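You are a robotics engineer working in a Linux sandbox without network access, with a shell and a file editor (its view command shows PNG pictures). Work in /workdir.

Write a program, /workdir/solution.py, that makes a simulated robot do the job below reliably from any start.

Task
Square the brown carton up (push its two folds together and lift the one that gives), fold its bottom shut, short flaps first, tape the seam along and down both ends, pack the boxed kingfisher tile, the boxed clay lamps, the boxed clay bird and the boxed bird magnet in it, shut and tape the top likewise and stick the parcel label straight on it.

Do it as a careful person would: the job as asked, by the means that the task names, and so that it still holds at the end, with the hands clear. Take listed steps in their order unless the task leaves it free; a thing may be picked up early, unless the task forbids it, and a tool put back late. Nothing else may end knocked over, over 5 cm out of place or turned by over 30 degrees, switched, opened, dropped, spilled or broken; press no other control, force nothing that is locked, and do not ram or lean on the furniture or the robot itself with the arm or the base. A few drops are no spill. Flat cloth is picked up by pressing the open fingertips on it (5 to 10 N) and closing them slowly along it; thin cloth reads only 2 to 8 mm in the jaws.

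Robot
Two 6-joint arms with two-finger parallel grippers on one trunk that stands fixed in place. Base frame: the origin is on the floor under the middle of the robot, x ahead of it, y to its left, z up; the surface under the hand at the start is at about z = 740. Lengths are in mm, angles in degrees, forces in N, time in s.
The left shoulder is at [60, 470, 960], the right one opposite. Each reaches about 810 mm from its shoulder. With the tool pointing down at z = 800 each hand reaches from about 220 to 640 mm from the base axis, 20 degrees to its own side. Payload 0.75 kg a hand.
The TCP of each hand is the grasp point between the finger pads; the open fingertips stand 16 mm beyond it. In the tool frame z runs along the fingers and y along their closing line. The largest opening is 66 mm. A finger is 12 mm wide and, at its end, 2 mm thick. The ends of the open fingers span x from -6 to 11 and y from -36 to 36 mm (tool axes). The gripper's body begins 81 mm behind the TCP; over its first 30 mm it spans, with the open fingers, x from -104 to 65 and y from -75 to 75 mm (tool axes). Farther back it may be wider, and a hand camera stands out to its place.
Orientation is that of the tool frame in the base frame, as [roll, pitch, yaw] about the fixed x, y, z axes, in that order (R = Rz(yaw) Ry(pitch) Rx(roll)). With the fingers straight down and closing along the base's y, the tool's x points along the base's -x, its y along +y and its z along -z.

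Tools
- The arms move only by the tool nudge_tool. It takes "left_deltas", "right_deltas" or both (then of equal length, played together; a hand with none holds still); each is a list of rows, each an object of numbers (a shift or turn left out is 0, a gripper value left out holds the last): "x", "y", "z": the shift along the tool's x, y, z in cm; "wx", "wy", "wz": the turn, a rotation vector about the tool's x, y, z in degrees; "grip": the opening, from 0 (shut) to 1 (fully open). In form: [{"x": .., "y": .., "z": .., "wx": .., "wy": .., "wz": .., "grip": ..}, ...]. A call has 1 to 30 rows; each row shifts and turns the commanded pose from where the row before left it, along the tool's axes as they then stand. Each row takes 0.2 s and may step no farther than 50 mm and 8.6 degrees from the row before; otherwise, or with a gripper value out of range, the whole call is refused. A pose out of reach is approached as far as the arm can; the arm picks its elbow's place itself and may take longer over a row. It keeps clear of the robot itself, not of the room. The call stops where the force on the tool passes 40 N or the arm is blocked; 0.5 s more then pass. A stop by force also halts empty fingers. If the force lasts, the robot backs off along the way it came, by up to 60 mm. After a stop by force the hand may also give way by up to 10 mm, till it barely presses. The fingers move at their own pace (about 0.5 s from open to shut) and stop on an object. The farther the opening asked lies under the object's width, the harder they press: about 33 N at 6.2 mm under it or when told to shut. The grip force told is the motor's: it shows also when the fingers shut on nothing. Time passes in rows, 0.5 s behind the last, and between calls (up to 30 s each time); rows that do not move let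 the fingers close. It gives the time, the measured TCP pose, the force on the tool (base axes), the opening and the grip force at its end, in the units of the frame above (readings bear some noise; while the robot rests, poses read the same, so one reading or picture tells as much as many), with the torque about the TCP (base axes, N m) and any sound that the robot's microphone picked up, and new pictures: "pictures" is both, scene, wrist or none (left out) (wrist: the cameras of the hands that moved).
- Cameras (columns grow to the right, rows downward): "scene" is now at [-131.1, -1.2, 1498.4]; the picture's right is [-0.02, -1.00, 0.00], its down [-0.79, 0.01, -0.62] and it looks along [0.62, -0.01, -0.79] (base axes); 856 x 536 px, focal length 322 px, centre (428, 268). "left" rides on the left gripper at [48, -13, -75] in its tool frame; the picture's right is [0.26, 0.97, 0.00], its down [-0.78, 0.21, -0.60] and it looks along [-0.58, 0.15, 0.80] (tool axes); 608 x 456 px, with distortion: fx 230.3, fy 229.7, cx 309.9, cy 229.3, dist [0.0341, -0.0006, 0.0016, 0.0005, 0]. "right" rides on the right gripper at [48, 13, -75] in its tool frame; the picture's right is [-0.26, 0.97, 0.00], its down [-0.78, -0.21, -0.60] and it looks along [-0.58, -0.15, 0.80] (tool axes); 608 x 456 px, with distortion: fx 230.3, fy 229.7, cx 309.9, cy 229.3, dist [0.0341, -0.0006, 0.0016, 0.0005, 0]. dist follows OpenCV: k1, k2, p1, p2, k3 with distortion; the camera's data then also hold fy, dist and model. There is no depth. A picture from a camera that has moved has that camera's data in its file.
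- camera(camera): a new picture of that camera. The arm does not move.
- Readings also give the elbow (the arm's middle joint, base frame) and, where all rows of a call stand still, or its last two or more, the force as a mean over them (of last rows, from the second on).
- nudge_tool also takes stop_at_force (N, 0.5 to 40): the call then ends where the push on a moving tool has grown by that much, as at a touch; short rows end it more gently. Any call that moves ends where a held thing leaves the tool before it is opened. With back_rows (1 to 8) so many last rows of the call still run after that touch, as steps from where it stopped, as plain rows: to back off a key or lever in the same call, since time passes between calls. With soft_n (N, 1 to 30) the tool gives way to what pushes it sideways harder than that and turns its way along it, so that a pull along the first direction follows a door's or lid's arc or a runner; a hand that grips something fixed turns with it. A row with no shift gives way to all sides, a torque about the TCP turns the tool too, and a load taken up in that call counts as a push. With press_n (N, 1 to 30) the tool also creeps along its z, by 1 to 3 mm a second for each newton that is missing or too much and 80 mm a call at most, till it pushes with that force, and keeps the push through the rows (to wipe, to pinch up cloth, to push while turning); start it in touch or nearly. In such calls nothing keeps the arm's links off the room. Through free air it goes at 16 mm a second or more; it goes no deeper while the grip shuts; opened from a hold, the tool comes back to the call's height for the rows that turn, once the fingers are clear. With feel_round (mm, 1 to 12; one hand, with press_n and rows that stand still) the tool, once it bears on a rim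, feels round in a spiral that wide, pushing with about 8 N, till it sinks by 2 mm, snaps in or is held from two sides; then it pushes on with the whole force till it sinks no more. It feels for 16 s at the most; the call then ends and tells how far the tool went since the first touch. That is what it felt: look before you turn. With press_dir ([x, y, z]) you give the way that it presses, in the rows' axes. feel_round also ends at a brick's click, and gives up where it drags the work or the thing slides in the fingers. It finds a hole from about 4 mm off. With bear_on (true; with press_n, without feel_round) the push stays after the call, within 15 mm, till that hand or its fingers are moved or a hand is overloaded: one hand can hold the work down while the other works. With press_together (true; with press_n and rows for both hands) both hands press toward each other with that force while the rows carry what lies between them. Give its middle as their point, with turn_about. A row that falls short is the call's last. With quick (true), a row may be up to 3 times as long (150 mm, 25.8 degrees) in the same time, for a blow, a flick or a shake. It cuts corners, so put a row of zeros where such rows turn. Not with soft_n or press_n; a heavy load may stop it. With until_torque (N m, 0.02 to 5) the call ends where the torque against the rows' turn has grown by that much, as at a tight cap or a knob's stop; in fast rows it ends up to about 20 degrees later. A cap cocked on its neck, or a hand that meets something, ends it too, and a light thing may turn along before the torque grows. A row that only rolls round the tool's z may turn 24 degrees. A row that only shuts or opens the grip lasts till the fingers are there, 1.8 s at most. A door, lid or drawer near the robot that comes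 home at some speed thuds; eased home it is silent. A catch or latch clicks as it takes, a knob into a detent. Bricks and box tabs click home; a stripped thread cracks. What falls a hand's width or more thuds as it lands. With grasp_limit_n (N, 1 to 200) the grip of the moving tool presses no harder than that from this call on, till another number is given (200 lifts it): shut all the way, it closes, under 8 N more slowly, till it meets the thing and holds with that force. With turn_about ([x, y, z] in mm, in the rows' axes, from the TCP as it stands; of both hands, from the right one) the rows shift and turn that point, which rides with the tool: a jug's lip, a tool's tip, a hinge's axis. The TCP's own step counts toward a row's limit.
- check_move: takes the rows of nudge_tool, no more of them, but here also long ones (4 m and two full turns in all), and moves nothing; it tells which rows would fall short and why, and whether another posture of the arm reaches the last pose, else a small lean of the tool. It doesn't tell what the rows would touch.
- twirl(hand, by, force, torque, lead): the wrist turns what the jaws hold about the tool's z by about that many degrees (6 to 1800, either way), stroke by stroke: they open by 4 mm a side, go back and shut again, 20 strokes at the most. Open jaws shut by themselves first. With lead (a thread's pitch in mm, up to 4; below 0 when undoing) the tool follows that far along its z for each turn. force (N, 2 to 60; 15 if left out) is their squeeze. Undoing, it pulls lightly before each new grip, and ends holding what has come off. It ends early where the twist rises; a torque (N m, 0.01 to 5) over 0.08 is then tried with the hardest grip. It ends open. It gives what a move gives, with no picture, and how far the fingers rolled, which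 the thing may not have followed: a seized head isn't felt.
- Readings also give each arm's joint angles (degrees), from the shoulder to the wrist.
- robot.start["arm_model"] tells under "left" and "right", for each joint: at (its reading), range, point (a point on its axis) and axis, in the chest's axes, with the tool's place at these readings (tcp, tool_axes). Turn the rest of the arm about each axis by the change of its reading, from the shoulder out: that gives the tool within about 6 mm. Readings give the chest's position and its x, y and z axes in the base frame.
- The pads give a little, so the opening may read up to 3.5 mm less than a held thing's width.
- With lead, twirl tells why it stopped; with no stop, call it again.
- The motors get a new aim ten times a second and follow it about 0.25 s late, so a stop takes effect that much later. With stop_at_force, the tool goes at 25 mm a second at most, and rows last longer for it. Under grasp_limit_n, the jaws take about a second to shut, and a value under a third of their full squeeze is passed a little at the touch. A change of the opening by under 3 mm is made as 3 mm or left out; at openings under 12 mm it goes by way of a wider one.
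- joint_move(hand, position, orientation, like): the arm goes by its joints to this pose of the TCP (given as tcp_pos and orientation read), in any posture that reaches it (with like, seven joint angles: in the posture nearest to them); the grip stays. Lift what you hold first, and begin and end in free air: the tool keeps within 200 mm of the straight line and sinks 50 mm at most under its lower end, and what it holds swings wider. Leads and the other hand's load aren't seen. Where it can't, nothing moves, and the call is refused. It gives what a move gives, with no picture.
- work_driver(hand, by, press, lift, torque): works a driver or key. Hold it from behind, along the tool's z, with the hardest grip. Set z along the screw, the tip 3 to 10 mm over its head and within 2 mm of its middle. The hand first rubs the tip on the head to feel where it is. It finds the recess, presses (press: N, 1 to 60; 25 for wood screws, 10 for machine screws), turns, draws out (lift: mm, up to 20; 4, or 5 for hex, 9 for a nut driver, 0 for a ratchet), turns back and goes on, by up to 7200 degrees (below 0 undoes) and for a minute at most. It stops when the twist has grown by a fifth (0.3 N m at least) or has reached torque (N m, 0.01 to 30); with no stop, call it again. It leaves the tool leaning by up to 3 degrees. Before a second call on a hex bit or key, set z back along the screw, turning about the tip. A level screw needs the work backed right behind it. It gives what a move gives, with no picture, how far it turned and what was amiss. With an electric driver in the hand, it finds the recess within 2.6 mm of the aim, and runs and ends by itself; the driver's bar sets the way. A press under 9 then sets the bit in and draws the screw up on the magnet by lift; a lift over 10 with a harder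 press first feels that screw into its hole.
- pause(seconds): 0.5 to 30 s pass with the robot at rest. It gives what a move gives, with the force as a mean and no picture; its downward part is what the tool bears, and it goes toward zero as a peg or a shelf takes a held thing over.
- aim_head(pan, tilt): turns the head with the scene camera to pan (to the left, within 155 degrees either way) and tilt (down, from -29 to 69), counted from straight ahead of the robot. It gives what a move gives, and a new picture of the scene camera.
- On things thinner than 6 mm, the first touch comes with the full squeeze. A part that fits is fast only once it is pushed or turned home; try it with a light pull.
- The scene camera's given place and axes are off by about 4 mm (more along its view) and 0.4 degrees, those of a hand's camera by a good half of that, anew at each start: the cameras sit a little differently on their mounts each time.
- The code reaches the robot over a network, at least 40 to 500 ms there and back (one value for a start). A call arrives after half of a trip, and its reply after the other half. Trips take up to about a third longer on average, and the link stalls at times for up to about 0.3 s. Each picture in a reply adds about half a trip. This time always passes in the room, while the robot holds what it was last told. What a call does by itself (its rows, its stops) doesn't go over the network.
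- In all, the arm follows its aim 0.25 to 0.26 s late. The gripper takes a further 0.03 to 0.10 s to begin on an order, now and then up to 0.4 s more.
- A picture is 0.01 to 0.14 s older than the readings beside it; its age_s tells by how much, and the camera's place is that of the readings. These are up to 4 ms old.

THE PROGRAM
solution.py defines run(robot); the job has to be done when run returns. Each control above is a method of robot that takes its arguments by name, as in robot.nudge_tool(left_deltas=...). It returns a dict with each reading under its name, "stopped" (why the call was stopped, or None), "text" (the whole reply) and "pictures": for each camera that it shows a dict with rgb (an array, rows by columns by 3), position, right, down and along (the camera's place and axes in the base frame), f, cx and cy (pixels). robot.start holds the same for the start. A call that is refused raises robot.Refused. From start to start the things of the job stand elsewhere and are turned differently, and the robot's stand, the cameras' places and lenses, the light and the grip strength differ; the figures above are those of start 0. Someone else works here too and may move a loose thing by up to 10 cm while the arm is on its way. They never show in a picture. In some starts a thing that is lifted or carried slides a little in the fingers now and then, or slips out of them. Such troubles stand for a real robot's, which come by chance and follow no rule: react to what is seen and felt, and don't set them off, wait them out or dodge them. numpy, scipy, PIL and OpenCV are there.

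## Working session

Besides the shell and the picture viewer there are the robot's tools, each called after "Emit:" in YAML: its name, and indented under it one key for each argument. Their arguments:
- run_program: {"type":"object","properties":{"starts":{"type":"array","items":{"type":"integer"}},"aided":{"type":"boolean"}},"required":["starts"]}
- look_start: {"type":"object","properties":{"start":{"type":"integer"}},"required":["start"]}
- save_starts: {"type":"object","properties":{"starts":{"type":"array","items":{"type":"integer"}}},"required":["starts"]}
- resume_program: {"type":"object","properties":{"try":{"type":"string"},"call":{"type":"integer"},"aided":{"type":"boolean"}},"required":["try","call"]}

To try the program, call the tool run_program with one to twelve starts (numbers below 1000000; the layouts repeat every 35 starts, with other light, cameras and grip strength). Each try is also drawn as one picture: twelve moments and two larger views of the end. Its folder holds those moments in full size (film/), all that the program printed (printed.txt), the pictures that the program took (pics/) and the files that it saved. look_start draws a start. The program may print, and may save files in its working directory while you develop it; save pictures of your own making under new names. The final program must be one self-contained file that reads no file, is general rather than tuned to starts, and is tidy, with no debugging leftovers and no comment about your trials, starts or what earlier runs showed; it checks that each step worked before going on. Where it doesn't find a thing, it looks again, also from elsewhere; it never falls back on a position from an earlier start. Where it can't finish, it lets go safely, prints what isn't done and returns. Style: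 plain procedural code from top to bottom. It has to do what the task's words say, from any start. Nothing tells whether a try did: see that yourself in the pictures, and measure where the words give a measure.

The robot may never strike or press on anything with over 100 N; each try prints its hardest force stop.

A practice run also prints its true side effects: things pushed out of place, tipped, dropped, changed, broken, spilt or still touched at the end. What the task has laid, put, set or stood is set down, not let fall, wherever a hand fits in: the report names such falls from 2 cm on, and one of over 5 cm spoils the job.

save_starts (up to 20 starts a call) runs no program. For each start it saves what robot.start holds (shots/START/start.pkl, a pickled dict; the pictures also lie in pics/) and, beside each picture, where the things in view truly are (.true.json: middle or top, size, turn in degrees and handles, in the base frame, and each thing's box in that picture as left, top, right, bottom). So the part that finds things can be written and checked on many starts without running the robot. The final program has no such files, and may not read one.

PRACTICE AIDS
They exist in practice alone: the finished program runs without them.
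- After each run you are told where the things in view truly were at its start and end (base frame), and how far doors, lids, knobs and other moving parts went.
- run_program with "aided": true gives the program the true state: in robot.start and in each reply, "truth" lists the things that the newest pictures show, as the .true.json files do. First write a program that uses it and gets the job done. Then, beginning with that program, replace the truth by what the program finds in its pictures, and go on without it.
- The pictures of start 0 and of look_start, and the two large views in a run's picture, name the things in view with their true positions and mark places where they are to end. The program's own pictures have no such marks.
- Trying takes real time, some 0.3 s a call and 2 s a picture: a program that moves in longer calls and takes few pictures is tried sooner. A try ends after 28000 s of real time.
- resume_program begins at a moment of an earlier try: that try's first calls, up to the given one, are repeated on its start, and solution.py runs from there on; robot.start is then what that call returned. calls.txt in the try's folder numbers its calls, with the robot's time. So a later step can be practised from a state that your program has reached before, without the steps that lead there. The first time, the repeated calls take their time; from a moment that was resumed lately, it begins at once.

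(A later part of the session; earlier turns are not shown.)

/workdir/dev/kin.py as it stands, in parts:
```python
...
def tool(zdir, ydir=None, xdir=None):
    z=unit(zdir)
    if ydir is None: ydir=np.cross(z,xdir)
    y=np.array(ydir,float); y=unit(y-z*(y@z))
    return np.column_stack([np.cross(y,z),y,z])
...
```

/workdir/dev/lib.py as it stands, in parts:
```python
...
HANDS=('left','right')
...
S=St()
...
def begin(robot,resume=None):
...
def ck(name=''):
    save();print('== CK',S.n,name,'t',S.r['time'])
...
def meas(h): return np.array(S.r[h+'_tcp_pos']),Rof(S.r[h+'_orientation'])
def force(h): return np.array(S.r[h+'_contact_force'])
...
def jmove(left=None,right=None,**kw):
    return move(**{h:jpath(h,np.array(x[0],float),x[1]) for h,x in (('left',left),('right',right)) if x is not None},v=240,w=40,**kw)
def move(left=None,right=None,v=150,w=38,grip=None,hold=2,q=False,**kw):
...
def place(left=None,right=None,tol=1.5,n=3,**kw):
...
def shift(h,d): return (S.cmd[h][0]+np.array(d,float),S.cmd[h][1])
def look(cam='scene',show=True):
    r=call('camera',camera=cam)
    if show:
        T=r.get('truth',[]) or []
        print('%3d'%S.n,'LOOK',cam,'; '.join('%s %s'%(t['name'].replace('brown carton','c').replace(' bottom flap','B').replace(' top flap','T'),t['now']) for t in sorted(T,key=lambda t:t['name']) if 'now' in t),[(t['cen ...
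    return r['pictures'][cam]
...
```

```bash
cd /workdir && python3 - <<'E'
import json
T=json.load(open('/workdir/shots/1/pics/000_scene.true.json'))
for t in (T if isinstance(T,list) else T['things']): print(t)
E
ls runs/003_start5/pics runs/004_start5/pics | tr '\n' ' '
```

```text
{'name': 'brown carton', 'centre': [426.0, 110.0, 742.0], 'size': [210.0, 101.0, 4.0], 'yaw': -88.0, 'tilt': 0, 'foot_top_z': [740.0, 743.0]}
{'name': 'boxed kingfisher tile', 'centre': [507.0, 516.0, 765.0], 'size': [85.0, 54.0, 26.0], 'yaw': 157.0, 'tilt': 0, 'foot_top_z': [752.0, 778.0], 'box': [210, 231, 254, 267]}
{'name': 'brown carton inside', 'top': [382.0, 109.0, 818.0], 'size': [198.0, 138.0], 'yaw': -88.0}
{'name': 'boxed clay lamps', 'centre': [310.0, 370.0, 767.0], 'size': [96.0, 50.0, 30.0], 'yaw': 96.0, 'tilt': 0, 'foot_top_z': [752.0, 782.0], 'box': [239, 304, 293, 332]}
{'name': 'boxed clay bird', 'centre': [347.0, 485.0, 770.0], 'size': [62.0, 42.0, 36.0], 'yaw': -3.0, 'tilt': 0, 'foot_top_z': [752.0, 788.0], 'box': [202, 284, 237, 318]}
{'name': 'boxed bird magnet', 'centre': [396.0, 339.0, 763.0], 'size': [58.0, 46.0, 22.0], 'yaw': 55.0, 'tilt': 0, 'foot_top_z': [752.0, 774.0], 'box': [275, 273, 309, 303]}
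{'name': 'parcel label', 'centre': [429.0, -378.0, 827.0], 'size': [76.0, 114.0, 0.0], 'yaw': -92.0, 'tilt': 0, 'foot_top_z': [826.0, 828.0], 'box': [607, 251, 621, 275]}
{'name': 'brown carton back bottom flap', 'centre': [343.0, -43.0, 751.0], 'handles': [[315.0, -78.0, 751.0]], 'moves': 'turns', 'axis': [0.04, -1.0, 0.0], 'pivot': [382.0, -42.0, 751.0], 'now': 0.0, 'shut_open': [90.0, 0.0], 'box': [411, 301, 505, 332]}
{'name': 'brown carton back wall', 'centre': [432.0, -40.0, 751.0], 'moves': 'turns', 'axis': [-1.0, -0.04, 0.0], 'pivot': [436.0, -144.0, 749.0], 'now': 178.0, 'shut_open': [90.0, 0.0], 'box': [410, 267, 503, 303]}
{'name': 'brown carton front bottom flap', 'centre': [338.0, 107.0, 742.0], 'handles': [[307.0, 140.0, 742.0]], 'moves': 'turns', 'axis': [-0.04, 1.0, 0.0], 'pivot': [376.0, 108.0, 742.0], 'now': 0.0, 'shut_open': [90.0, 0.0], 'box': [342, 304, 436, 334]}
{'name': 'brown carton left bottom flap', 'centre': [340.0, 137.0, 748.0], 'handles': [[311.0, 112.0, 749.0]], 'moves': 'turns', 'axis': [0.04, -1.0, 0.03], 'pivot': [378.0, 139.0, 748.0], 'now': 0.0, 'shut_open': [90.0, 0.0], 'box': [342, 300, 409, 330]}
{'name': 'brown carton left wall', 'centre': [425.0, 140.0, 748.0], 'moves': 'turns', 'axis': [-1.0, -0.04, 0.0], 'pivot': [428.0, 65.0, 749.0], 'now': 2.0, 'shut_open': [90.0, 0.0], 'box': [345, 268, 412, 302]}
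{'name': 'brown carton back top flap', 'centre': [521.0, -36.0, 751.0], 'handles': [[551.0, -35.0, 751.0]], 'moves': 'turns', 'axis': [-0.04, 1.0, 0.0], 'pivot': [483.0, -38.0, 751.0], 'now': 0.0, 'shut_open': [90.0, 0.0], 'box': [413, 244, 497, 267]}
{'name': 'brown carton front top flap', 'centre': [515.0, 114.0, 742.0], 'handles': [[545.0, 115.0, 742.0]], 'moves': 'turns', 'axis': [0.04, -1.0, 0.0], 'pivot': [477.0, 112.0, 742.0], 'now': 0.0, 'shut_open': [90.0, 0.0], 'box': [411, 254, 414, 267]}
{'name': 'brown carton left top flap', 'centre': [510.0, 144.0, 748.0], 'handles': [[540.0, 145.0, 748.0]], 'moves': 'turns', 'axis': [-0.04, 1.0, -0.03], 'pivot': [472.0, 142.0, 748.0], 'now': 0.0, 'shut_open': [90.0, 0.0], 'box': [352, 245, 412, 269]}
{'name': 'order ware board', 'centre': [430.0, 384.0, 746.0], 'size': [270.0, 320.0, 12.0], 'yaw': -88.0, 'tilt': 0, 'foot_top_z': [740.0, 752.0], 'box': [197, 230, 345, 340]}
runs/003_start5/pics: 000_left.json 000_left.png 000_right.json 000_right.png 000_scene.json 000_scene.png 002_right.json 002_right.png 003_right.json 003_right.png 004_right.json 004_right.png 006_right.json 006_right.png 007_right.json 007_right.png 008_right.json 008_right.png 010_right.json 010_right.png 011_right.json 011_right.png 014_scene.json 014_scene.png  runs/004_start5/pics: 000_left.json 000_left.png 000_right.json 000_right.png 000_scene.json 000_scene.png 001_left.json 001_left.png 005_right.json 005_right.png 006_right.json 006_right.png 011_right.json 011_right.png 012_right.json 012_right.png 018_right.json 018_right.png 022_right.json 022_right.png 026_right.json 026_right.png 
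```

```bash
cd /workdir && python3 dev/sheet.py 004 '' 4 0.55
```

```text
/workdir/runs/004_start5 8
```

View /workdir/tmp/a.png

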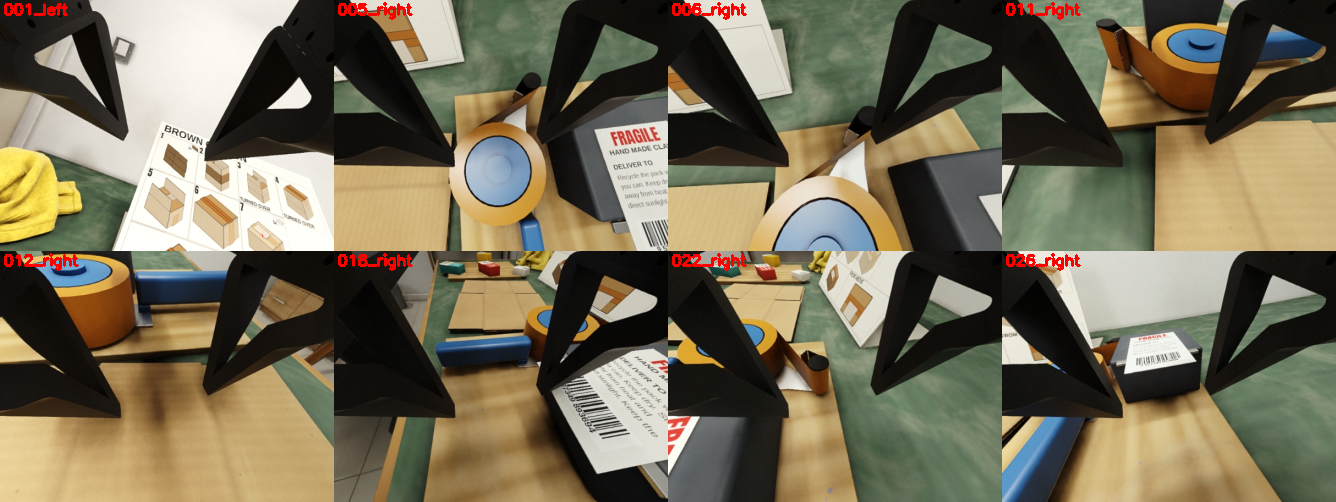

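```bash
cd /workdir && python3 dev/sheet.py 003 'right' 3 0.8
```

```text
/workdir/runs/003_start5 8
```

View /workdir/tmp/a.png

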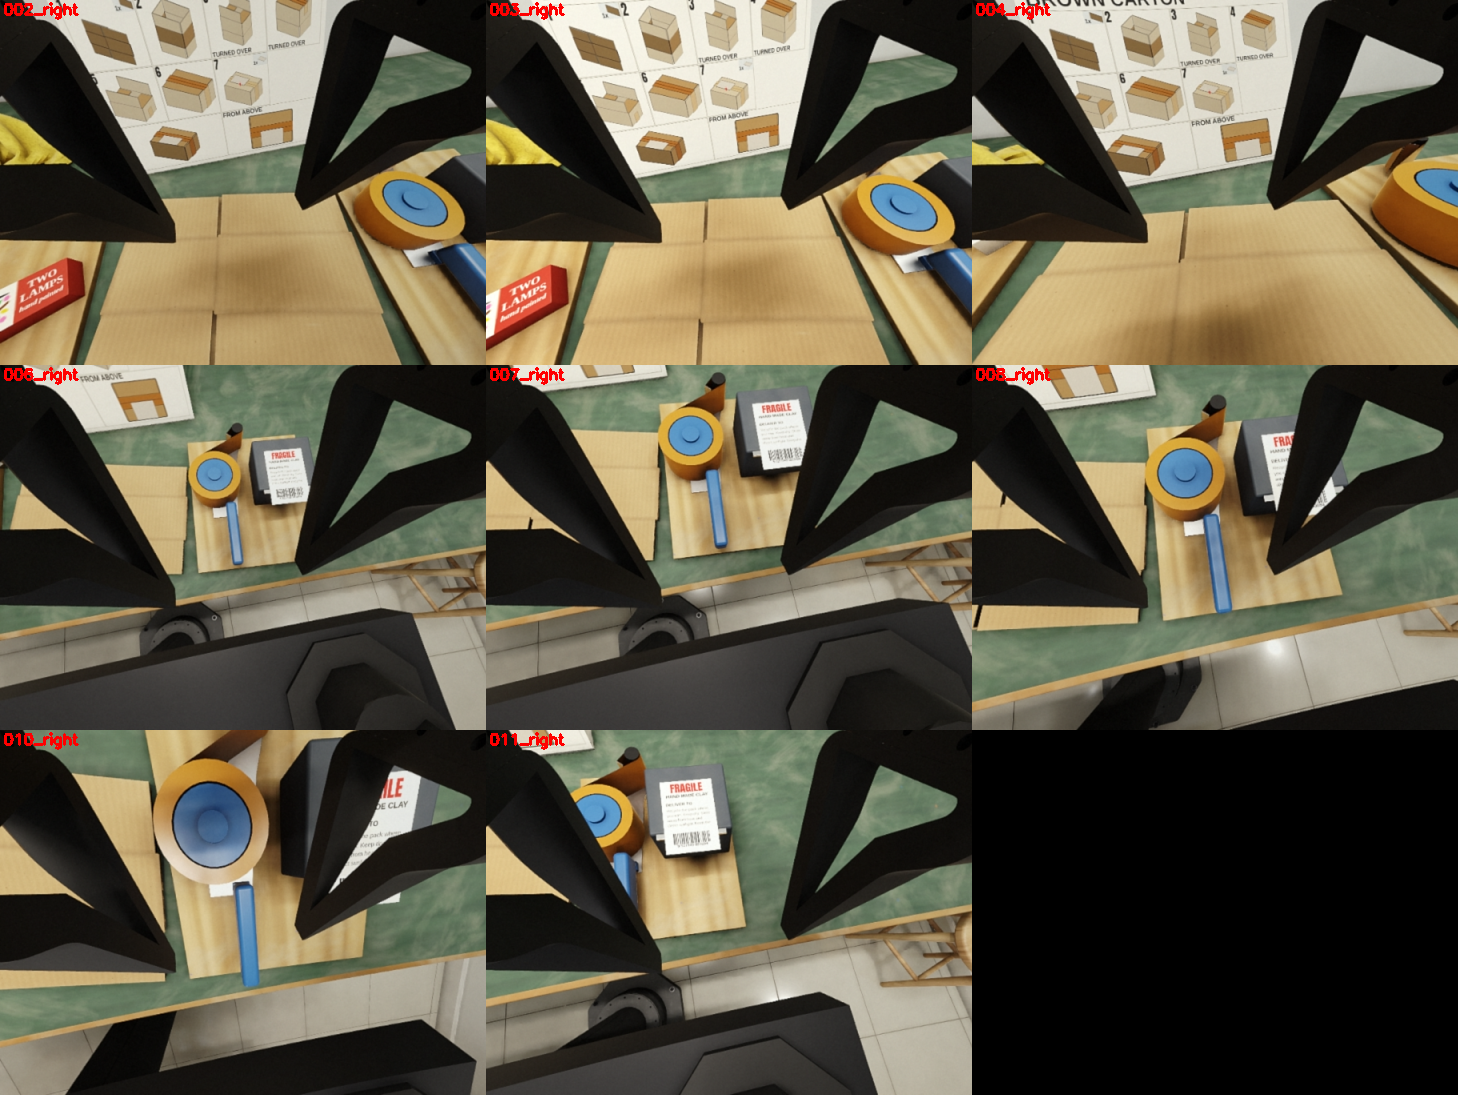

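```bash
cd /workdir && cat > solution.py <<'E'
import sys; sys.path.insert(0,'/workdir/dev')
from lib import *
def run(robot):
    begin(robot)
    C=np.array(S.T['brown carton']['centre']);C[2]=740
    e=Rz(S.T['brown carton']['yaw'])@X;f=np.cross(Z,e)
    P=lambda a,b,z:C+e*a+f*b+Z*z
    b=-35
    sl=np.sin(np.radians(25));cl=np.cos(np.radians(25))
    RL=tool(e*sl-Z*cl,xdir=e)
    def RR(t): return tool(-e*np.sin(np.radians(t))-Z*np.cos(np.radians(t)),xdir=-f)
    tipL=np.array([0,0,16.]);tipR=np.array([0,-33,16.])
    R=RR(18)
    jmove(left=(P(-120,b,70)-RL@tipL,RL),right=(P(266,b,70)-R@tipR,R),grip={'left':0})
    place(left=(P(-120,b,25)-RL@tipL,RL),right=(P(266,b,25)-R@tipR,R),n=1)
    look('right');look('left');look()
    print([ (k,v['centre'],v.get('yaw')) for k,v in S.T.items() if 'carton' not in k])
    move(left=shift('left',-Z*40),v=25,stop_at_force=4)
    move(right=shift('right',-Z*40),v=25,stop_at_force=4)
    move(left=shift('left',e*8-Z*1),v=25)
    look('right');ck('down')
    move(right=shift('right',-e*22),v=25,pictures='wrist')
    p0=S.cmd['right'][0]+R@tipR
    for th in (8,16,30,45,60,75,90):
        R=RR(18+th*.3)
        p=p0-e*150*(1-np.cos(np.radians(th)))+Z*(150*np.sin(np.radians(th))+5)
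        move(right=(p-R@tipR,R),v=50,pictures='wrist')
        look()
E
```

```text
(no output)
```

Emit:
run_program:
  starts: [1]
  aided: true

```text
start 1: the program ran to its end; ended at 30 s after 25 calls; force stops 0; side effects: sh carton left is still touched; picture: runs/014_start1/film.png
truly, at the start (base frame, mm): brown carton middle [426.0, 110.0, 742.0], turned -88.0 degrees; boxed kingfisher tile middle [507.0, 516.0, 765.0], turned 157.0 degrees; brown carton inside top [382.0, 109.0, 818.0], turned -88.0 degrees; boxed clay lamps middle [310.0, 370.0, 767.0], turned 96.0 degrees; boxed clay bird middle [347.0, 485.0, 770.0], turned -3.0 degrees; boxed bird magnet middle [396.0, 339.0, 763.0], turned 55.0 degrees; parcel label middle [429.0, -378.0, 827.0], turned -92.0 degrees; brown carton back bottom flap middle [343.0, -43.0, 751.0], turned to 0.0 degrees (shut 90.0, open 0.0); brown carton back wall middle [432.0, -40.0, 751.0], turned to 178.0 degrees (shut 90.0, open 0.0); brown carton front bottom flap middle [338.0, 107.0, 742.0], turned to 0.0 degrees (shut 90.0, open 0.0); brown carton left bottom flap middle [340.0, 137.0, 748.0], turned to 0.0 degrees (shut 90.0, open 0.0); brown carton left wall middle [425.0, 140.0, 748.0], turned to 2.0 degrees (shut 90.0, open 0.0); brown carton back top flap middle [521.0, -36.0, 751.0], turned to 0.0 degrees (shut 90.0, open 0.0); brown carton front top flap middle [515.0, 114.0, 742.0], turned to 0.0 degrees (shut 90.0, open 0.0); brown carton left top flap middle [510.0, 144.0, 748.0], turned to 0.0 degrees (shut 90.0, open 0.0); order ware board middle [430.0, 384.0, 746.0], turned -88.0 degrees
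truly, at the end (base frame, mm): brown carton middle [426.0, 111.0, 742.0], turned -88.0 degrees; boxed kingfisher tile middle [507.0, 516.0, 765.0], turned 157.0 degrees; brown carton inside top [382.0, 109.0, 818.0], turned -88.0 degrees; boxed clay lamps middle [310.0, 370.0, 767.0], turned 96.0 degrees; boxed clay bird middle [347.0, 485.0, 770.0], turned -3.0 degrees; boxed bird magnet middle [396.0, 339.0, 763.0], turned 55.0 degrees; parcel label middle [429.0, -378.0, 827.0], turned -92.0 degrees; brown carton left wall middle [425.0, 141.0, 748.0], turned to 2.0 degrees (shut 90.0, open 0.0); brown carton left bottom flap middle [340.0, 137.0, 748.0], turned to 0.0 degrees (shut 90.0, open 0.0); brown carton front bottom flap middle [338.0, 107.0, 742.0], turned to 0.0 degrees (shut 90.0, open 0.0); brown carton left top flap middle [510.0, 144.0, 748.0], turned to 0.0 degrees (shut 90.0, open 0.0); order ware board middle [430.0, 384.0, 746.0], turned -88.0 degrees; brown carton front top flap middle [515.0, 114.0, 742.0], turned to 0.0 degrees (shut 90.0, open 0.0); brown carton back wall middle [432.0, -39.0, 751.0], turned to 178.0 degrees (shut 90.0, open 0.0); brown carton back bottom flap middle [343.0, -43.0, 751.0], turned to 0.0 degrees (shut 90.0, open 0.0); brown carton back top flap middle [521.0, -36.0, 751.0], turned to 0.0 degrees (shut 90.0, open 0.0)
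truly, parts that move: brown carton back bottom flap turns from 90 (shut) to 0 (open) degrees: 0 at the start, 0 to 0 on the way, 0 at the end; brown carton back wall turns from 90 (shut) to 0 (open) degrees: 178 at the start, 178 to 178 on the way, 178 at the end; brown carton front bottom flap turns from 90 (shut) to 0 (open) degrees: 0 at the start, 0 to 0 on the way, 0 at the end; brown carton left bottom flap turns from 90 (shut) to 0 (open) degrees: 0 at the start, 0 to 0 on the way, 0 at the end; brown carton left wall turns from 90 (shut) to 0 (open) degrees: 2 at the start, 2 to 2 on the way, 2 at the end; brown carton back top flap turns from 90 (shut) to 0 (open) degrees: 0 at the start, 0 to 0 on the way, 0 at the end; brown carton front top flap turns from 90 (shut) to 0 (open) degrees: 0 at the start, 0 to 0 on the way, 0 at the end; brown carton left top flap turns from 90 (shut) to 0 (open) degrees: 0 at the start, 0 to 0 on the way, 0 at the end
ed bird magnet', [396.0, 339.0, 763.0], 55.0), ('parcel label', [429.0, -378.0, 827.0], -92.0), ('order ware board', [430.0, 384.0, 746.0], -88.0), ('blue tape gun', [427.0, -245.0, 781.0], -2.0)]
  7 l at [384.3 235.4 755.3] err [0. 0. 0.] F [ 1.5 -1.   3.8] g 0.0 stopped in row 7 (left hand): the force on the tool changed by as much as w
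  8 r at [ 400.6 -126.8  773.2] err [0. 0. 0.] F [-0.3  1.5  5.1] g 65.3 stopped in row 7 (right hand): the force on the tool changed by as much as 
  9 l at [384.  228.7 756.9] err [-0.6  1.3  2.6] F [-2.9  0.7  2.3] g 0.0 
 10 LOOK right c backB 0.0; c backT 0.0; c back wall 178.0; c frontB 0.0; c leftB 0.0; c leftT 0.0; c left wall 2.0 [([426.0, 110.0, 742.0], -88.0, 0)]
== CK 10 down t 13.1
 11 r at [ 402.  -106.2  779.8] err [ 2.2 -1.4  6.6] F [-3.8 -2.8  0.6] g 66.0 
 12 r at [ 397.6 -109.5  787.4] err [ -2.2  -5.1 -12.8] F [ 1.3  2.3 -3.1] g 66.0 
 13 LOOK scene c backB 0.0; c backT 0.0; c back wall 178.0; c frontB 0.0; c leftB 0.0; c leftT 0.0; c left wall 2.0 [([427.0, 111.0, 742.0], -88.0, 0)]
 14 r at [ 398.4 -102.9  810.6] err [ -1.3  -1.7 -11.1] F [ 4.1  4.5 -1.8] g 66.0 
 15 LOOK scene c backB 0.0; c backT 0.0; c back wall 178.0; c frontB 0.0; c leftB 0.0; c leftT 0.0; c left wall 2.0 [([427.0, 111.0, 742.0], -88.0, 0)]
 16 r at [396.3 -94.  842.7] err [ -3.   -5.  -14.3] F [ 0.4  1.8 -2.6] g 66.0 
 17 LOOK scene c backB 0.0; c backT 0.0; c back wall 178.0; c frontB 0.0; c leftB 0.0; c leftT 0.0; c left wall 2.0 [([427.0, 111.0, 742.0], -88.0, 0)]
 18 r at [397.6 -71.3 874.8] err [ -0.9  -3.7 -14.9] F [-0.7  0.7 -2.4] g 66.0 
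 19 LOOK scene c backB 0.0; c backT 0.0; c back wall 178.0; c frontB 0.0; c frontT 0.0; c leftB 0.0; c leftT 0.0; c left wall 2.0 [([427.0, 111.0, 742.0], -88.0, 0)]
 20 r at [398.6 -43.9 902.4] err [  1.1  -4.9 -12.6] F [-1.2 -1.4 -2.9] g 66.0 
 21 LOOK scene c backB 0.0; c backT 0.0; c back wall 178.0; c frontB 0.0; c frontT 0.0; c leftB 0.0; c leftT 0.0; c left wall 2.0 [([427.0, 111.0, 742.0], -88.0, 0)]
 22 r at [397.3  -8.4 936. ] err [ 0.9 -3.   4.7] F [-3.8 -4.1 -0.4] g 66.0 
 23 LOOK scene c backB 0.0; c backT 0.0; c back wall 178.0; c frontB 0.0; c frontT 0.0; c leftB 0.0; c leftT 0.0; c left wall 2.0 [([427.0, 111.0, 742.0], -88.0, 0)]
 24 r at [397.   27.  943.2] err [ 1.9 -3.7  5.8] F [-4.2 -4.2  0.8] g 66.0 
 25 LOOK scene c backB 0.0; c backT 0.0; c back wall 178.0; c frontB 0.0; c frontT 0.0; c leftB 0.0; c leftT 0.0; c left wall 2.0 [([426.0, 111.0, 742.0], -88.0, 0)]
```

```bash
cd /workdir && TO=14 python3 dev/sheet.py 014 '' 3 0.8; head -12 runs/014_start1/printed.txt
```

```text
/workdir/runs/014_start1 6
  1 l at [390.2 236.3 829.2] err [3.6 0.8 4.7] F [1.2 0.4 2.4] g 0.0 
  1 r at [ 397.9 -131.5  823.6] err [ -1.5  -0.9 -11.8] F [ 3.7  3.3 -2.9] g 66.0 
  3 l placed [386.8 235.1 779.7] off [ 0.2 -0.4  0.2] err [ 4.  -0.2  5.2] F [1.2 0.5 1.5] 
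  3 r placed [ 399.  -130.4  789.7] off [-0.4  0.2 -0.7] err [3.  3.6 8.5] F [ 0.4 -0.6  1.4] 
  4 LOOK right c backB 0.0; c backT 0.0; c back wall 178.0; c frontB 0.0; c leftB 0.0; c leftT 0.0; c left wall 2.0 [([426.0, 110.0, 742.0], -88.0, 0)]
  5 LOOK left c backB 0.0; c backT 0.0; c back wall 178.0; c frontB 0.0; c leftB 0.0; c leftT 0.0; c left wall 2.0 [([426.0, 110.0, 742.0], -88.0, 0)]
  6 LOOK scene c backB 0.0; c backT 0.0; c back wall 178.0; c frontB 0.0; c leftB 0.0; c leftT 0.0; c left wall 2.0 [([426.0, 110.0, 742.0], -88.0, 0)]
[('boxed kingfisher tile', [507.0, 516.0, 765.0], 157.0), ('boxed clay lamps', [310.0, 370.0, 767.0], 96.0), ('boxed clay bird', [347.0, 485.0, 770.0], -3.0), ('boxed bird magnet', [396.0, 339.0, 763.0], 55.0), ('parcel label', [429.0, -378.0, 827.0], -92.0), ('order ware board', [430.0, 384.0, 746.0], -88.0), ('blue tape gun', [427.0, -245.0, 781.0], -2.0)]
  7 l at [384.3 235.4 755.3] err [0. 0. 0.] F [ 1.5 -1.   3.8] g 0.0 stopped in row 7 (left hand): the force on the tool changed by as much as w
  8 r at [ 400.6 -126.8  773.2] err [0. 0. 0.] F [-0.3  1.5  5.1] g 65.3 stopped in row 7 (right hand): the force on the tool changed by as much as 
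  9 l at [384.  228.7 756.9] err [-0.6  1.3  2.6] F [-2.9  0.7  2.3] g 0.0 
 10 LOOK right c backB 0.0; c backT 0.0; c back wall 178.0; c frontB 0.0; c leftB 0.0; c leftT 0.0; c left wall 2.0 [([426.0, 110.0, 742.0], -88.0, 0)]
```

View /workdir/tmp/a.png

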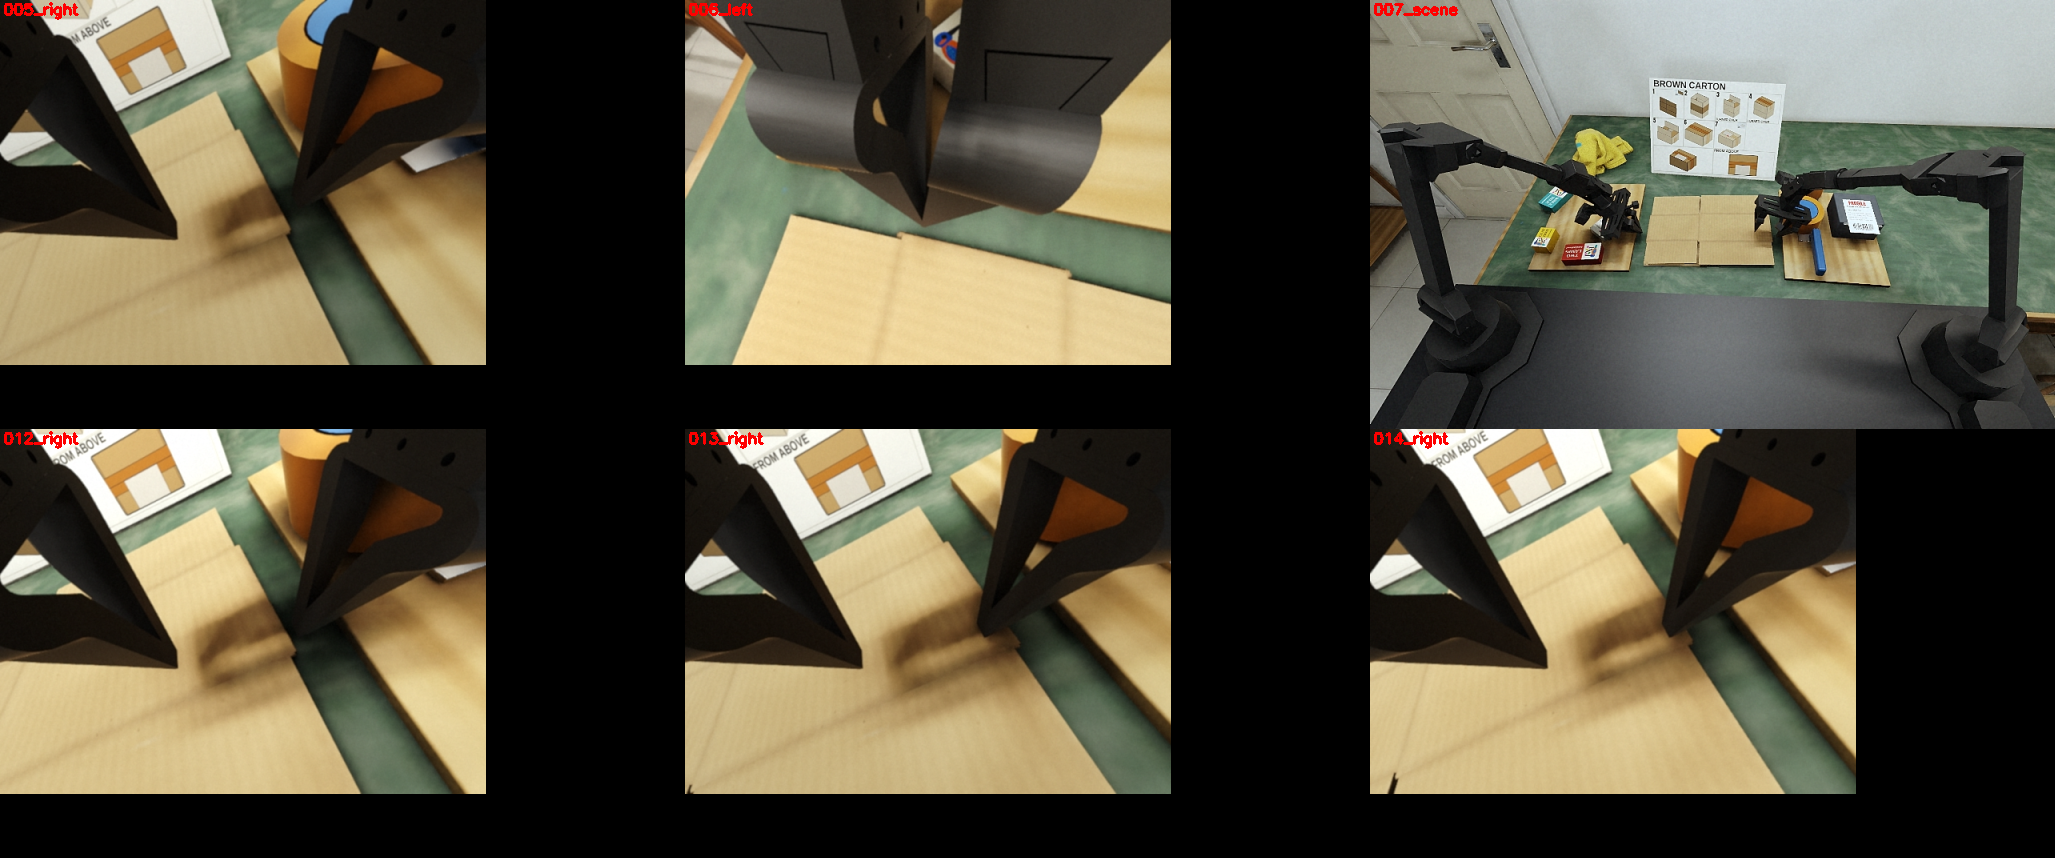

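```bash
cd /workdir && cat > solution.py <<'E'
import sys; sys.path.insert(0,'/workdir/dev')
from lib import *
def run(robot):
    begin(robot,('014_start1',10))
    C=np.array(S.T['brown carton']['centre']);C[2]=740
    e=Rz(S.T['brown carton']['yaw'])@X;f=np.cross(Z,e)
    P=lambda a,b,z:C+e*a+f*b+Z*z
    def RR(t): return tool(-e*np.sin(np.radians(t))-Z*np.cos(np.radians(t)),xdir=-f)
    tipL=np.array([0,0,16.]);tipR=np.array([0,-33,16.])
    R=RR(18)
    move(right=shift('right',-Z*10),left=shift('left',-Z*3),v=25,pictures='wrist')
    move(right=shift('right',-e*12),v=25,pictures='wrist')
    move(right=shift('right',-e*12),v=25,pictures='wrist')
    move(right=shift('right',-e*10),v=25,pictures='wrist')
    look()
    p0=S.cmd['right'][0]+R@tipR
    for th in (8,16,30,45,60,75,90):
        R=RR(18+th*.3)
        p=p0-e*150*(1-np.cos(np.radians(th)))+Z*(150*np.sin(np.radians(th))+10)
        move(right=(p-R@tipR,R),v=50)
        look()
E
```

```text
(no output)
```

Emit:
resume_program:
  try: "runs/014_start1"
  call: 10
  aided: true

```text
start 1: the program ran to its end; ended at 35 s after 19 calls; force stops 0; side effects: sh carton right is still touched; sh carton left is still touched; sh carton right bottom is still touched; sh carton back is still touched; picture: runs/015_start1/film.png
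truly, at the start (base frame, mm): brown carton middle [426.0, 110.0, 742.0], turned -88.0 degrees; boxed kingfisher tile middle [507.0, 516.0, 765.0], turned 157.0 degrees; brown carton inside top [382.0, 109.0, 818.0], turned -88.0 degrees; boxed clay lamps middle [310.0, 370.0, 767.0], turned 96.0 degrees; boxed clay bird middle [347.0, 485.0, 770.0], turned -3.0 degrees; boxed bird magnet middle [396.0, 339.0, 763.0], turned 55.0 degrees; parcel label middle [429.0, -378.0, 827.0], turned -92.0 degrees; brown carton back bottom flap middle [343.0, -43.0, 751.0], turned to 0.0 degrees (shut 90.0, open 0.0); brown carton back wall middle [432.0, -40.0, 751.0], turned to 178.0 degrees (shut 90.0, open 0.0); brown carton front bottom flap middle [338.0, 107.0, 742.0], turned to 0.0 degrees (shut 90.0, open 0.0); brown carton left bottom flap middle [340.0, 137.0, 748.0], turned to 0.0 degrees (shut 90.0, open 0.0); brown carton left wall middle [425.0, 140.0, 748.0], turned to 2.0 degrees (shut 90.0, open 0.0); brown carton back top flap middle [521.0, -36.0, 751.0], turned to 0.0 degrees (shut 90.0, open 0.0); brown carton front top flap middle [515.0, 114.0, 742.0], turned to 0.0 degrees (shut 90.0, open 0.0); brown carton left top flap middle [510.0, 144.0, 748.0], turned to 0.0 degrees (shut 90.0, open 0.0); order ware board middle [430.0, 384.0, 746.0], turned -88.0 degrees
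truly, at the end (base frame, mm): brown carton middle [445.0, 141.0, 808.0], turned -84.0 degrees; boxed kingfisher tile middle [507.0, 516.0, 765.0], turned 157.0 degrees; brown carton inside top [397.0, 185.0, 869.0], turned -84.0 degrees; boxed clay lamps middle [310.0, 370.0, 767.0], turned 96.0 degrees; boxed clay bird middle [347.0, 485.0, 770.0], turned -3.0 degrees; boxed bird magnet middle [396.0, 339.0, 763.0], turned 55.0 degrees; parcel label middle [429.0, -378.0, 827.0], turned -92.0 degrees; brown carton right bottom flap middle [375.0, -3.0, 926.0], turned to 1.2 degrees (shut 90.0, open 0.0); brown carton back wall middle [457.0, 31.0, 910.0], turned to 178.0 degrees (shut 90.0, open 0.0); brown carton back bottom flap middle [368.0, 24.0, 912.0], turned to -0.8 degrees (shut 90.0, open 0.0); brown carton left bottom flap middle [357.0, 161.0, 796.0], turned to 0.0 degrees (shut 90.0, open 0.0); brown carton left wall middle [442.0, 169.0, 794.0], turned to 2.0 degrees (shut 90.0, open 0.0); brown carton front bottom flap middle [356.0, 133.0, 810.0], turned to -0.0 degrees (shut 90.0, open 0.0); brown carton back top flap middle [545.0, 39.0, 908.0], turned to 0.0 degrees (shut 90.0, open 0.0); brown carton left top flap middle [527.0, 176.0, 793.0], turned to 0.0 degrees (shut 90.0, open 0.0); order ware board middle [430.0, 384.0, 746.0], turned -88.0 degrees
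truly, parts that move: brown carton back bottom flap turns from 90 (shut) to 0 (open) degrees: 0 at the start, -0.8 to 0 on the way, -0.8 at the end; brown carton back wall turns from 90 (shut) to 0 (open) degrees: 178 at the start, 178 to 178 on the way, 178 at the end; brown carton front bottom flap turns from 90 (shut) to 0 (open) degrees: 0 at the start, 0 to 0 on the way, -0 at the end; brown carton left bottom flap turns from 90 (shut) to 0 (open) degrees: 0 at the start, 0 to 0 on the way, 0 at the end; brown carton left wall turns from 90 (shut) to 0 (open) degrees: 2 at the start, 2 to 2 on the way, 2 at the end; brown carton back top flap turns from 90 (shut) to 0 (open) degrees: 0 at the start, 0 to 0 on the way, 0 at the end; brown carton front top flap turns from 90 (shut) to 0 (open) degrees: 0 at the start, 0 to 0.3 on the way, 0.3 at the end; brown carton left top flap turns from 90 (shut) to 0 (open) degrees: 0 at the start, 0 to 0 on the way, 0 at the end
 11 l at [384.2 228.1 755.3] err [-0.4  0.7  4. ] F [-5.5  2.3  4. ] g 0.0 
 11 r at [ 402.9 -126.2  771.5] err [2.3 0.6 8.3] F [0.1 1.1 1.7] g 66.0 
 12 r at [ 401.7 -117.9  768.5] err [ 1.5 -3.1  5.3] F [-2.9 -5.9  1.8] g 66.0 
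 13 r at [ 405.6 -114.8  766.2] err [  5.8 -12.    3. ] F [ -3.6 -13.    3.1] g 66.0 
 14 r at [ 409.6 -110.   766. ] err [ 10.2 -17.2   2.8] F [ -6.7 -18.5   5.7] g 66.0 
 15 LOOK scene c backB 0.0; c backT 0.0; c back wall 178.0; c frontB 0.0; c leftB 0.0; c leftT 0.0; c left wall 2.0 [([438.0, 118.0, 742.0], -89.0, 0)]
 16 r at [ 401.8 -110.   772.4] err [  2.4 -17.6 -22.8] F [ 2.7 -8.8 -4. ] g 66.0 
 17 LOOK scene c backB 0.0; c backT 0.0; c back wall 178.0; c frontB 0.0; c leftB 0.0; c leftT 0.0; c left wall 2.0 [([436.0, 117.0, 744.0], -90.0, 1)]
 18 r at [ 405.9 -109.8  795.4] err [  6.6 -20.6 -21.3] F [  3.9 -12.6  -2.7] g 66.0 
 19 LOOK scene c backB 0.0; c backT 0.0; c back wall 178.0; c frontB 0.0; c leftB 0.0; c leftT 0.0; c left wall 2.0 [([437.0, 118.0, 751.0], -90.0, 4)]
 20 r at [399.5 -87.  836.5] err [  0.6 -10.  -15.5] F [-0.3 -2.7 -2.3] g 66.0 
 21 LOOK scene c backB 0.0; c backT 0.0; c back wall 178.0; c frontB 0.0; c leftB 0.0; c leftT 0.0; c left wall 2.0 [([437.0, 119.0, 769.0], -89.0, 15)]
 22 r at [398.2 -63.  868.5] err [  0.1  -7.4 -16.2] F [ 0.7 -0.3 -2.1] g 66.0 
 23 LOOK scene c backB 0.0; c backT 0.0; c back wall 178.0; c frontB 0.0; c leftB 0.0; c leftT 0.0; c left wall 2.0; c rightB -0.0 [([437.0, 119.0, 782.0], -88.0, 22)]
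 24 r at [399.5 -33.3 897.3] err [  2.4  -6.3 -12.7] F [-1.  -2.1 -1.2] g 66.0 
 25 LOOK scene c backB 0.0; c backT 0.0; c back wall 178.0; c frontB 0.0; c leftB 0.0; c leftT 0.0; c left wall 2.0; c rightB -0.0 [([438.0, 124.0, 793.0], -88.0, 29)]
 26 r at [397.8   1.5 931.3] err [ 1.9 -5.1  5. ] F [-4.1 -4.4  1. ] g 66.0 
 27 LOOK scene c backB 0.0; c backT 0.0; c back wall 178.0; c frontB 0.0; c leftB 0.0; c leftT 0.0; c left wall 2.0; c rightB 0.0 [([438.0, 131.0, 804.0], -87.0, 36)]
 28 r at [415.7  22.1 946.1] err [ 21.  -20.6  13.7] F [ -4.4 -23.1  12.3] g 66.0 
 29 LOOK scene c backB -0.8; c backT 0.0; c back wall 178.0; c frontB -0.0; c leftB 0.0; c leftT 0.0; c left wall 2.0; c rightB 1.2 [([445.0, 141.0, 808.0], -84.0, 39)]
```

```bash
cd /workdir && head -20 runs/015_start1/calls.txt | cut -c1-150; cat > solution.py <<'E'
import sys; sys.path.insert(0,'/workdir/dev')
from lib import *
def run(robot):
    begin(robot,('014_start1',10))
    C=np.array(S.T['brown carton']['centre']);C[2]=740
    e=Rz(S.T['brown carton']['yaw'])@X;f=np.cross(Z,e)
    move(right=shift('right',-Z*10),left=shift('left',-Z*3),v=25)
    x0={h:meas(h)[0]@f for h in HANDS}
    for i in range(9):
        d={h:f*(x0[h]-meas(h)[0]@f)*.7 for h in HANDS}
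        r=move(right=shift('right',-e*(12 if i==0 else 6)+d['right']-f*2.5),left=shift('left',e*5+d['left']-f*1.5),v=25,hold=3)
        look()
        if S.T['brown carton left wall']['now']>4 or r['stopped']: break
    look('right');look('left')
E
```

```text
1 4.1 s nudge_tool
2 5.5 s nudge_tool
3 6.8 s nudge_tool
4 6.9 s camera
5 7.2 s camera
6 7.4 s camera
7 9.6 s nudge_tool
8 11.6 s nudge_tool
9 13.1 s nudge_tool
10 13.2 s camera
11 14.8 s nudge_tool
12 16.6 s nudge_tool
13 18.3 s nudge_tool
14 19.8 s nudge_tool
15 20.1 s camera
16 22.0 s nudge_tool
17 22.3 s camera
18 24.1 s nudge_tool
19 24.2 s camera
20 26.1 s nudge_tool
```

Emit:
resume_program:
  try: "runs/014_start1"
  call: 10
  aided: true

```text
start 1: the program ran to its end; ended at 26 s after 15 calls; force stops 1, the hardest at 40 N; side effects: sh carton is still touched; sh carton right is still touched; sh carton left is still touched; picture: runs/016_start1/film.png
truly, at the start (base frame, mm): brown carton middle [426.0, 110.0, 742.0], turned -88.0 degrees; boxed kingfisher tile middle [507.0, 516.0, 765.0], turned 157.0 degrees; brown carton inside top [382.0, 109.0, 818.0], turned -88.0 degrees; boxed clay lamps middle [310.0, 370.0, 767.0], turned 96.0 degrees; boxed clay bird middle [347.0, 485.0, 770.0], turned -3.0 degrees; boxed bird magnet middle [396.0, 339.0, 763.0], turned 55.0 degrees; parcel label middle [429.0, -378.0, 827.0], turned -92.0 degrees; brown carton back bottom flap middle [343.0, -43.0, 751.0], turned to 0.0 degrees (shut 90.0, open 0.0); brown carton back wall middle [432.0, -40.0, 751.0], turned to 178.0 degrees (shut 90.0, open 0.0); brown carton front bottom flap middle [338.0, 107.0, 742.0], turned to 0.0 degrees (shut 90.0, open 0.0); brown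 carton left bottom flap middle [340.0, 137.0, 748.0], turned to 0.0 degrees (shut 90.0, open 0.0); brown carton left wall middle [425.0, 140.0, 748.0], turned to 2.0 degrees (shut 90.0, open 0.0); brown carton back top flap middle [521.0, -36.0, 751.0], turned to 0.0 degrees (shut 90.0, open 0.0); brown carton front top flap middle [515.0, 114.0, 742.0], turned to 0.0 degrees (shut 90.0, open 0.0); brown carton left top flap middle [510.0, 144.0, 748.0], turned to 0.0 degrees (shut 90.0, open 0.0); order ware board middle [430.0, 384.0, 746.0], turned -88.0 degrees
truly, at the end (base frame, mm): brown carton middle [431.0, 110.0, 742.0], turned -88.0 degrees; boxed kingfisher tile middle [507.0, 516.0, 765.0], turned 157.0 degrees; brown carton inside top [386.0, 108.0, 819.0], turned -88.0 degrees; boxed clay lamps middle [310.0, 370.0, 767.0], turned 96.0 degrees; boxed clay bird middle [347.0, 485.0, 770.0], turned -3.0 degrees; boxed bird magnet middle [396.0, 339.0, 763.0], turned 55.0 degrees; parcel label middle [429.0, -378.0, 827.0], turned -92.0 degrees; brown carton back wall middle [436.0, -40.0, 751.0], turned to 178.0 degrees (shut 90.0, open 0.0); brown carton back bottom flap middle [347.0, -43.0, 751.0], turned to 0.0 degrees (shut 90.0, open 0.0); brown carton left wall middle [430.0, 140.0, 749.0], turned to 2.0 degrees (shut 90.0, open 0.0); brown carton left bottom flap middle [345.0, 137.0, 749.0], turned to 0.0 degrees (shut 90.0, open 0.0); brown carton front bottom flap middle [342.0, 107.0, 742.0], turned to 0.0 degrees (shut 90.0, open 0.0); blue tape gun middle [428.0, -246.0, 781.0], turned -3.0 degrees; brown carton back top flap middle [525.0, -37.0, 751.0], turned to 0.0 degrees (shut 90.0, open 0.0); brown carton left top flap middle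 [515.0, 143.0, 749.0], turned to 0.0 degrees (shut 90.0, open 0.0); order ware board middle [430.0, 384.0, 746.0], turned -88.0 degrees
truly, parts that move: brown carton back bottom flap turns from 90 (shut) to 0 (open) degrees: 0 at the start, 0 to 0 on the way, 0 at the end; brown carton back wall turns from 90 (shut) to 0 (open) degrees: 178 at the start, 178 to 178 on the way, 178 at the end; brown carton front bottom flap turns from 90 (shut) to 0 (open) degrees: 0 at the start, 0 to 0 on the way, 0 at the end; brown carton left bottom flap turns from 90 (shut) to 0 (open) degrees: 0 at the start, 0 to 0 on the way, 0 at the end; brown carton left wall turns from 90 (shut) to 0 (open) degrees: 2 at the start, 2 to 2 on the way, 2 at the end; brown carton back top flap turns from 90 (shut) to 0 (open) degrees: 0 at the start, 0 to 0 on the way, 0 at the end; brown carton front top flap turns from 90 (shut) to 0 (open) degrees: 0 at the start, 0 to 0 on the way, 0 at the end; brown carton left top flap turns from 90 (shut) to 0 (open) degrees: 0 at the start, 0 to 0 on the way, 0 at the end
 11 l at [384.3 228.3 755.3] err [-0.3  0.9  4. ] F [-5.2  2.   4.6] g 0.0 
 11 r at [ 402.8 -126.   771.5] err [2.2 0.8 8.3] F [0.8 0.2 2.5] g 66.0 
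 12 l at [384.5 226.4 755.3] err [1.2 4.  4. ] F [-4.4  5.8  4. ] g 0.0 
 12 r at [ 400.1 -119.4  767.9] err [ 2.4 -4.5  4.7] F [-3.9 -6.2  2.6] g 66.0 
 13 LOOK scene c backB 0.0; c backT 0.0; c back wall 178.0; c frontB 0.0; c leftB 0.0; c leftT 0.0; c left wall 2.0 [([428.0, 111.0, 742.0], -88.0, 0)]
 14 l at [385.5 225.9 755.2] err [3.7 8.6 3.9] F [-4.5 12.6  9.7] g 0.0 
 14 r at [ 401.7 -119.   766.1] err [  5.  -10.1   2.9] F [ -3.7 -11.3   2.9] g 66.0 
 15 LOOK scene c backB 0.0; c backT 0.0; c back wall 178.0; c frontB 0.0; c leftB 0.0; c leftT 0.0; c left wall 2.0 [([429.0, 110.0, 742.0], -88.0, 0)]
 16 l at [387.5 225.5 755.3] err [ 7.8 13.3  4. ] F [-3.  15.9  9.8] g 0.0 
 16 r at [ 402.9 -119.   766. ] err [  8.3 -16.    2.8] F [ -7.1 -18.4   7.6] g 66.0 
 17 LOOK scene c backB 0.0; c backT 0.0; c back wall 178.0; c frontB 0.0; c leftB 0.0; c leftT 0.0; c left wall 2.0 [([428.0, 110.0, 742.0], -88.0, 0)]
 18 l at [389.6 225.1 755.1] err [13.4 18.   3.8] F [-3.7 24.6 15.7] g 0.0 
 18 r at [ 403.2 -118.9  765.7] err [ 11.6 -21.8   2.5] F [ -7.2 -24.1   8.9] g 66.0 
 19 LOOK scene c backB 0.0; c backT 0.0; c back wall 178.0; c frontB 0.0; c leftB 0.0; c leftT 0.0; c left wall 2.0 [([429.0, 110.0, 742.0], -88.0, 0)]
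 20 l at [390.4 225.3 754.9] err [19.1 23.4  3.6] F [-1.4 31.5 20.7] g 0.0 
 20 r at [ 403.6 -118.9  765.3] err [ 15.1 -27.7   2.1] F [ -7.7 -32.5  14.6] g 66.0 
 21 LOOK scene c backB 0.0; c backT 0.0; c back wall 178.0; c frontB 0.0; c leftB 0.0; c leftT 0.0; c left wall 2.0 [([429.0, 110.0, 742.0], -88.0, 0)]
 22 l at [390.7 225.8 755.1] err [0. 0. 0.] F [-2.7  1.8  4.1] g 0.0 stopped in row 4 (right hand): the force on the tool passed its limit at 40
 22 r at [ 403.7 -118.9  765.2] err [0. 0. 0.] F [-3.4 -2.9  6.8] g 66.0 stopped in row 4 (right hand): the force on the tool passed its limit at 40
 23 LOOK scene c backB 0.0; c backT 0.0; c back wall 178.0; c frontB 0.0; c leftB 0.0; c leftT 0.0; c left wall 2.0 [([431.0, 110.0, 742.0], -88.0, 0)]
 24 LOOK right c backB 0.0; c backT 0.0; c back wall 178.0; c frontB 0.0; c leftB 0.0; c leftT 0.0; c left wall 2.0 [([431.0, 110.0, 742.0], -88.0, 0)]
 25 LOOK left c backB 0.0; c backT 0.0; c back wall 178.0; c frontB 0.0; c leftB 0.0; c leftT 0.0; c left wall 2.0 [([431.0, 110.0, 742.0], -88.0, 0)]
```

```bash
cd /workdir && python3 - <<'E'
s=open('dev/lib.py').read()
s=s.replace("""        print('%3d'%S.n,'LOOK',cam,'; '.join('%s %s'%(t['name'].replace('brown carton','c').replace(' bottom flap','B').replace(' top flap','T'),t['now']) for t in sorted(T,key=lambda t:t['name']) if 'now' in t),[(t['centre'],t['yaw'],t['tilt']) for t in T if t['name']=='brown carton'])""",
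"""        sh=lambda n:n.replace('brown carton ','').replace(' bottom flap','B').replace(' top flap','T').replace('front','f').replace('back','b').replace('left','l').replace('right','r').replace(' wall','W')
        print('%3d'%S.n,'LOOK',cam[0],' '.join('%s=%g'%(sh(t['name']),t['now']) for t in sorted(T,key=lambda t:t['name']) if 'now' in t and abs(t['now'])>0.5),*['C %s yaw %g tilt %g'%(np.array(t['centre']).astype(int),t['yaw'],t['tilt']) for t in T if t['name']=='brown carton'])""")
open('dev/lib.py','w').write(s)
E
cat > solution.py <<'E'
import sys; sys.path.insert(0,'/workdir/dev')
from lib import *
def run(robot):
    begin(robot,('015_start1',17))
    e=Rz(-90)@X;f=np.cross(Z,e)
    def RR(t): return tool(-e*np.sin(np.radians(t))-Z*np.cos(np.radians(t)),xdir=-f)
    tipL=np.array([0,0,16.]);tipR=np.array([0,-33,16.])
    move(right=shift('right',Z*10-f*4),left=shift('left',e*8-f*3),v=25)
    look()
    for i in range(4):
        r=move(right=shift('right',-e*5-f*2.5),left=shift('left',e*4-f*3+Z*1),v=25,hold=3)
        look()
        if r['stopped'] or abs(force('right')[1])>28: break
    look('right');look('left')
    p=S.cmd['right'][0]+S.cmd['right'][1]@tipR
    for t in (10,3,-4,-11,-18):
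        R=RR(t);r=move(right=(p-R@tipR,R),v=25,w=10);look()
        if r['stopped']: break
    look('right')
E
```

```text
(no output)
```

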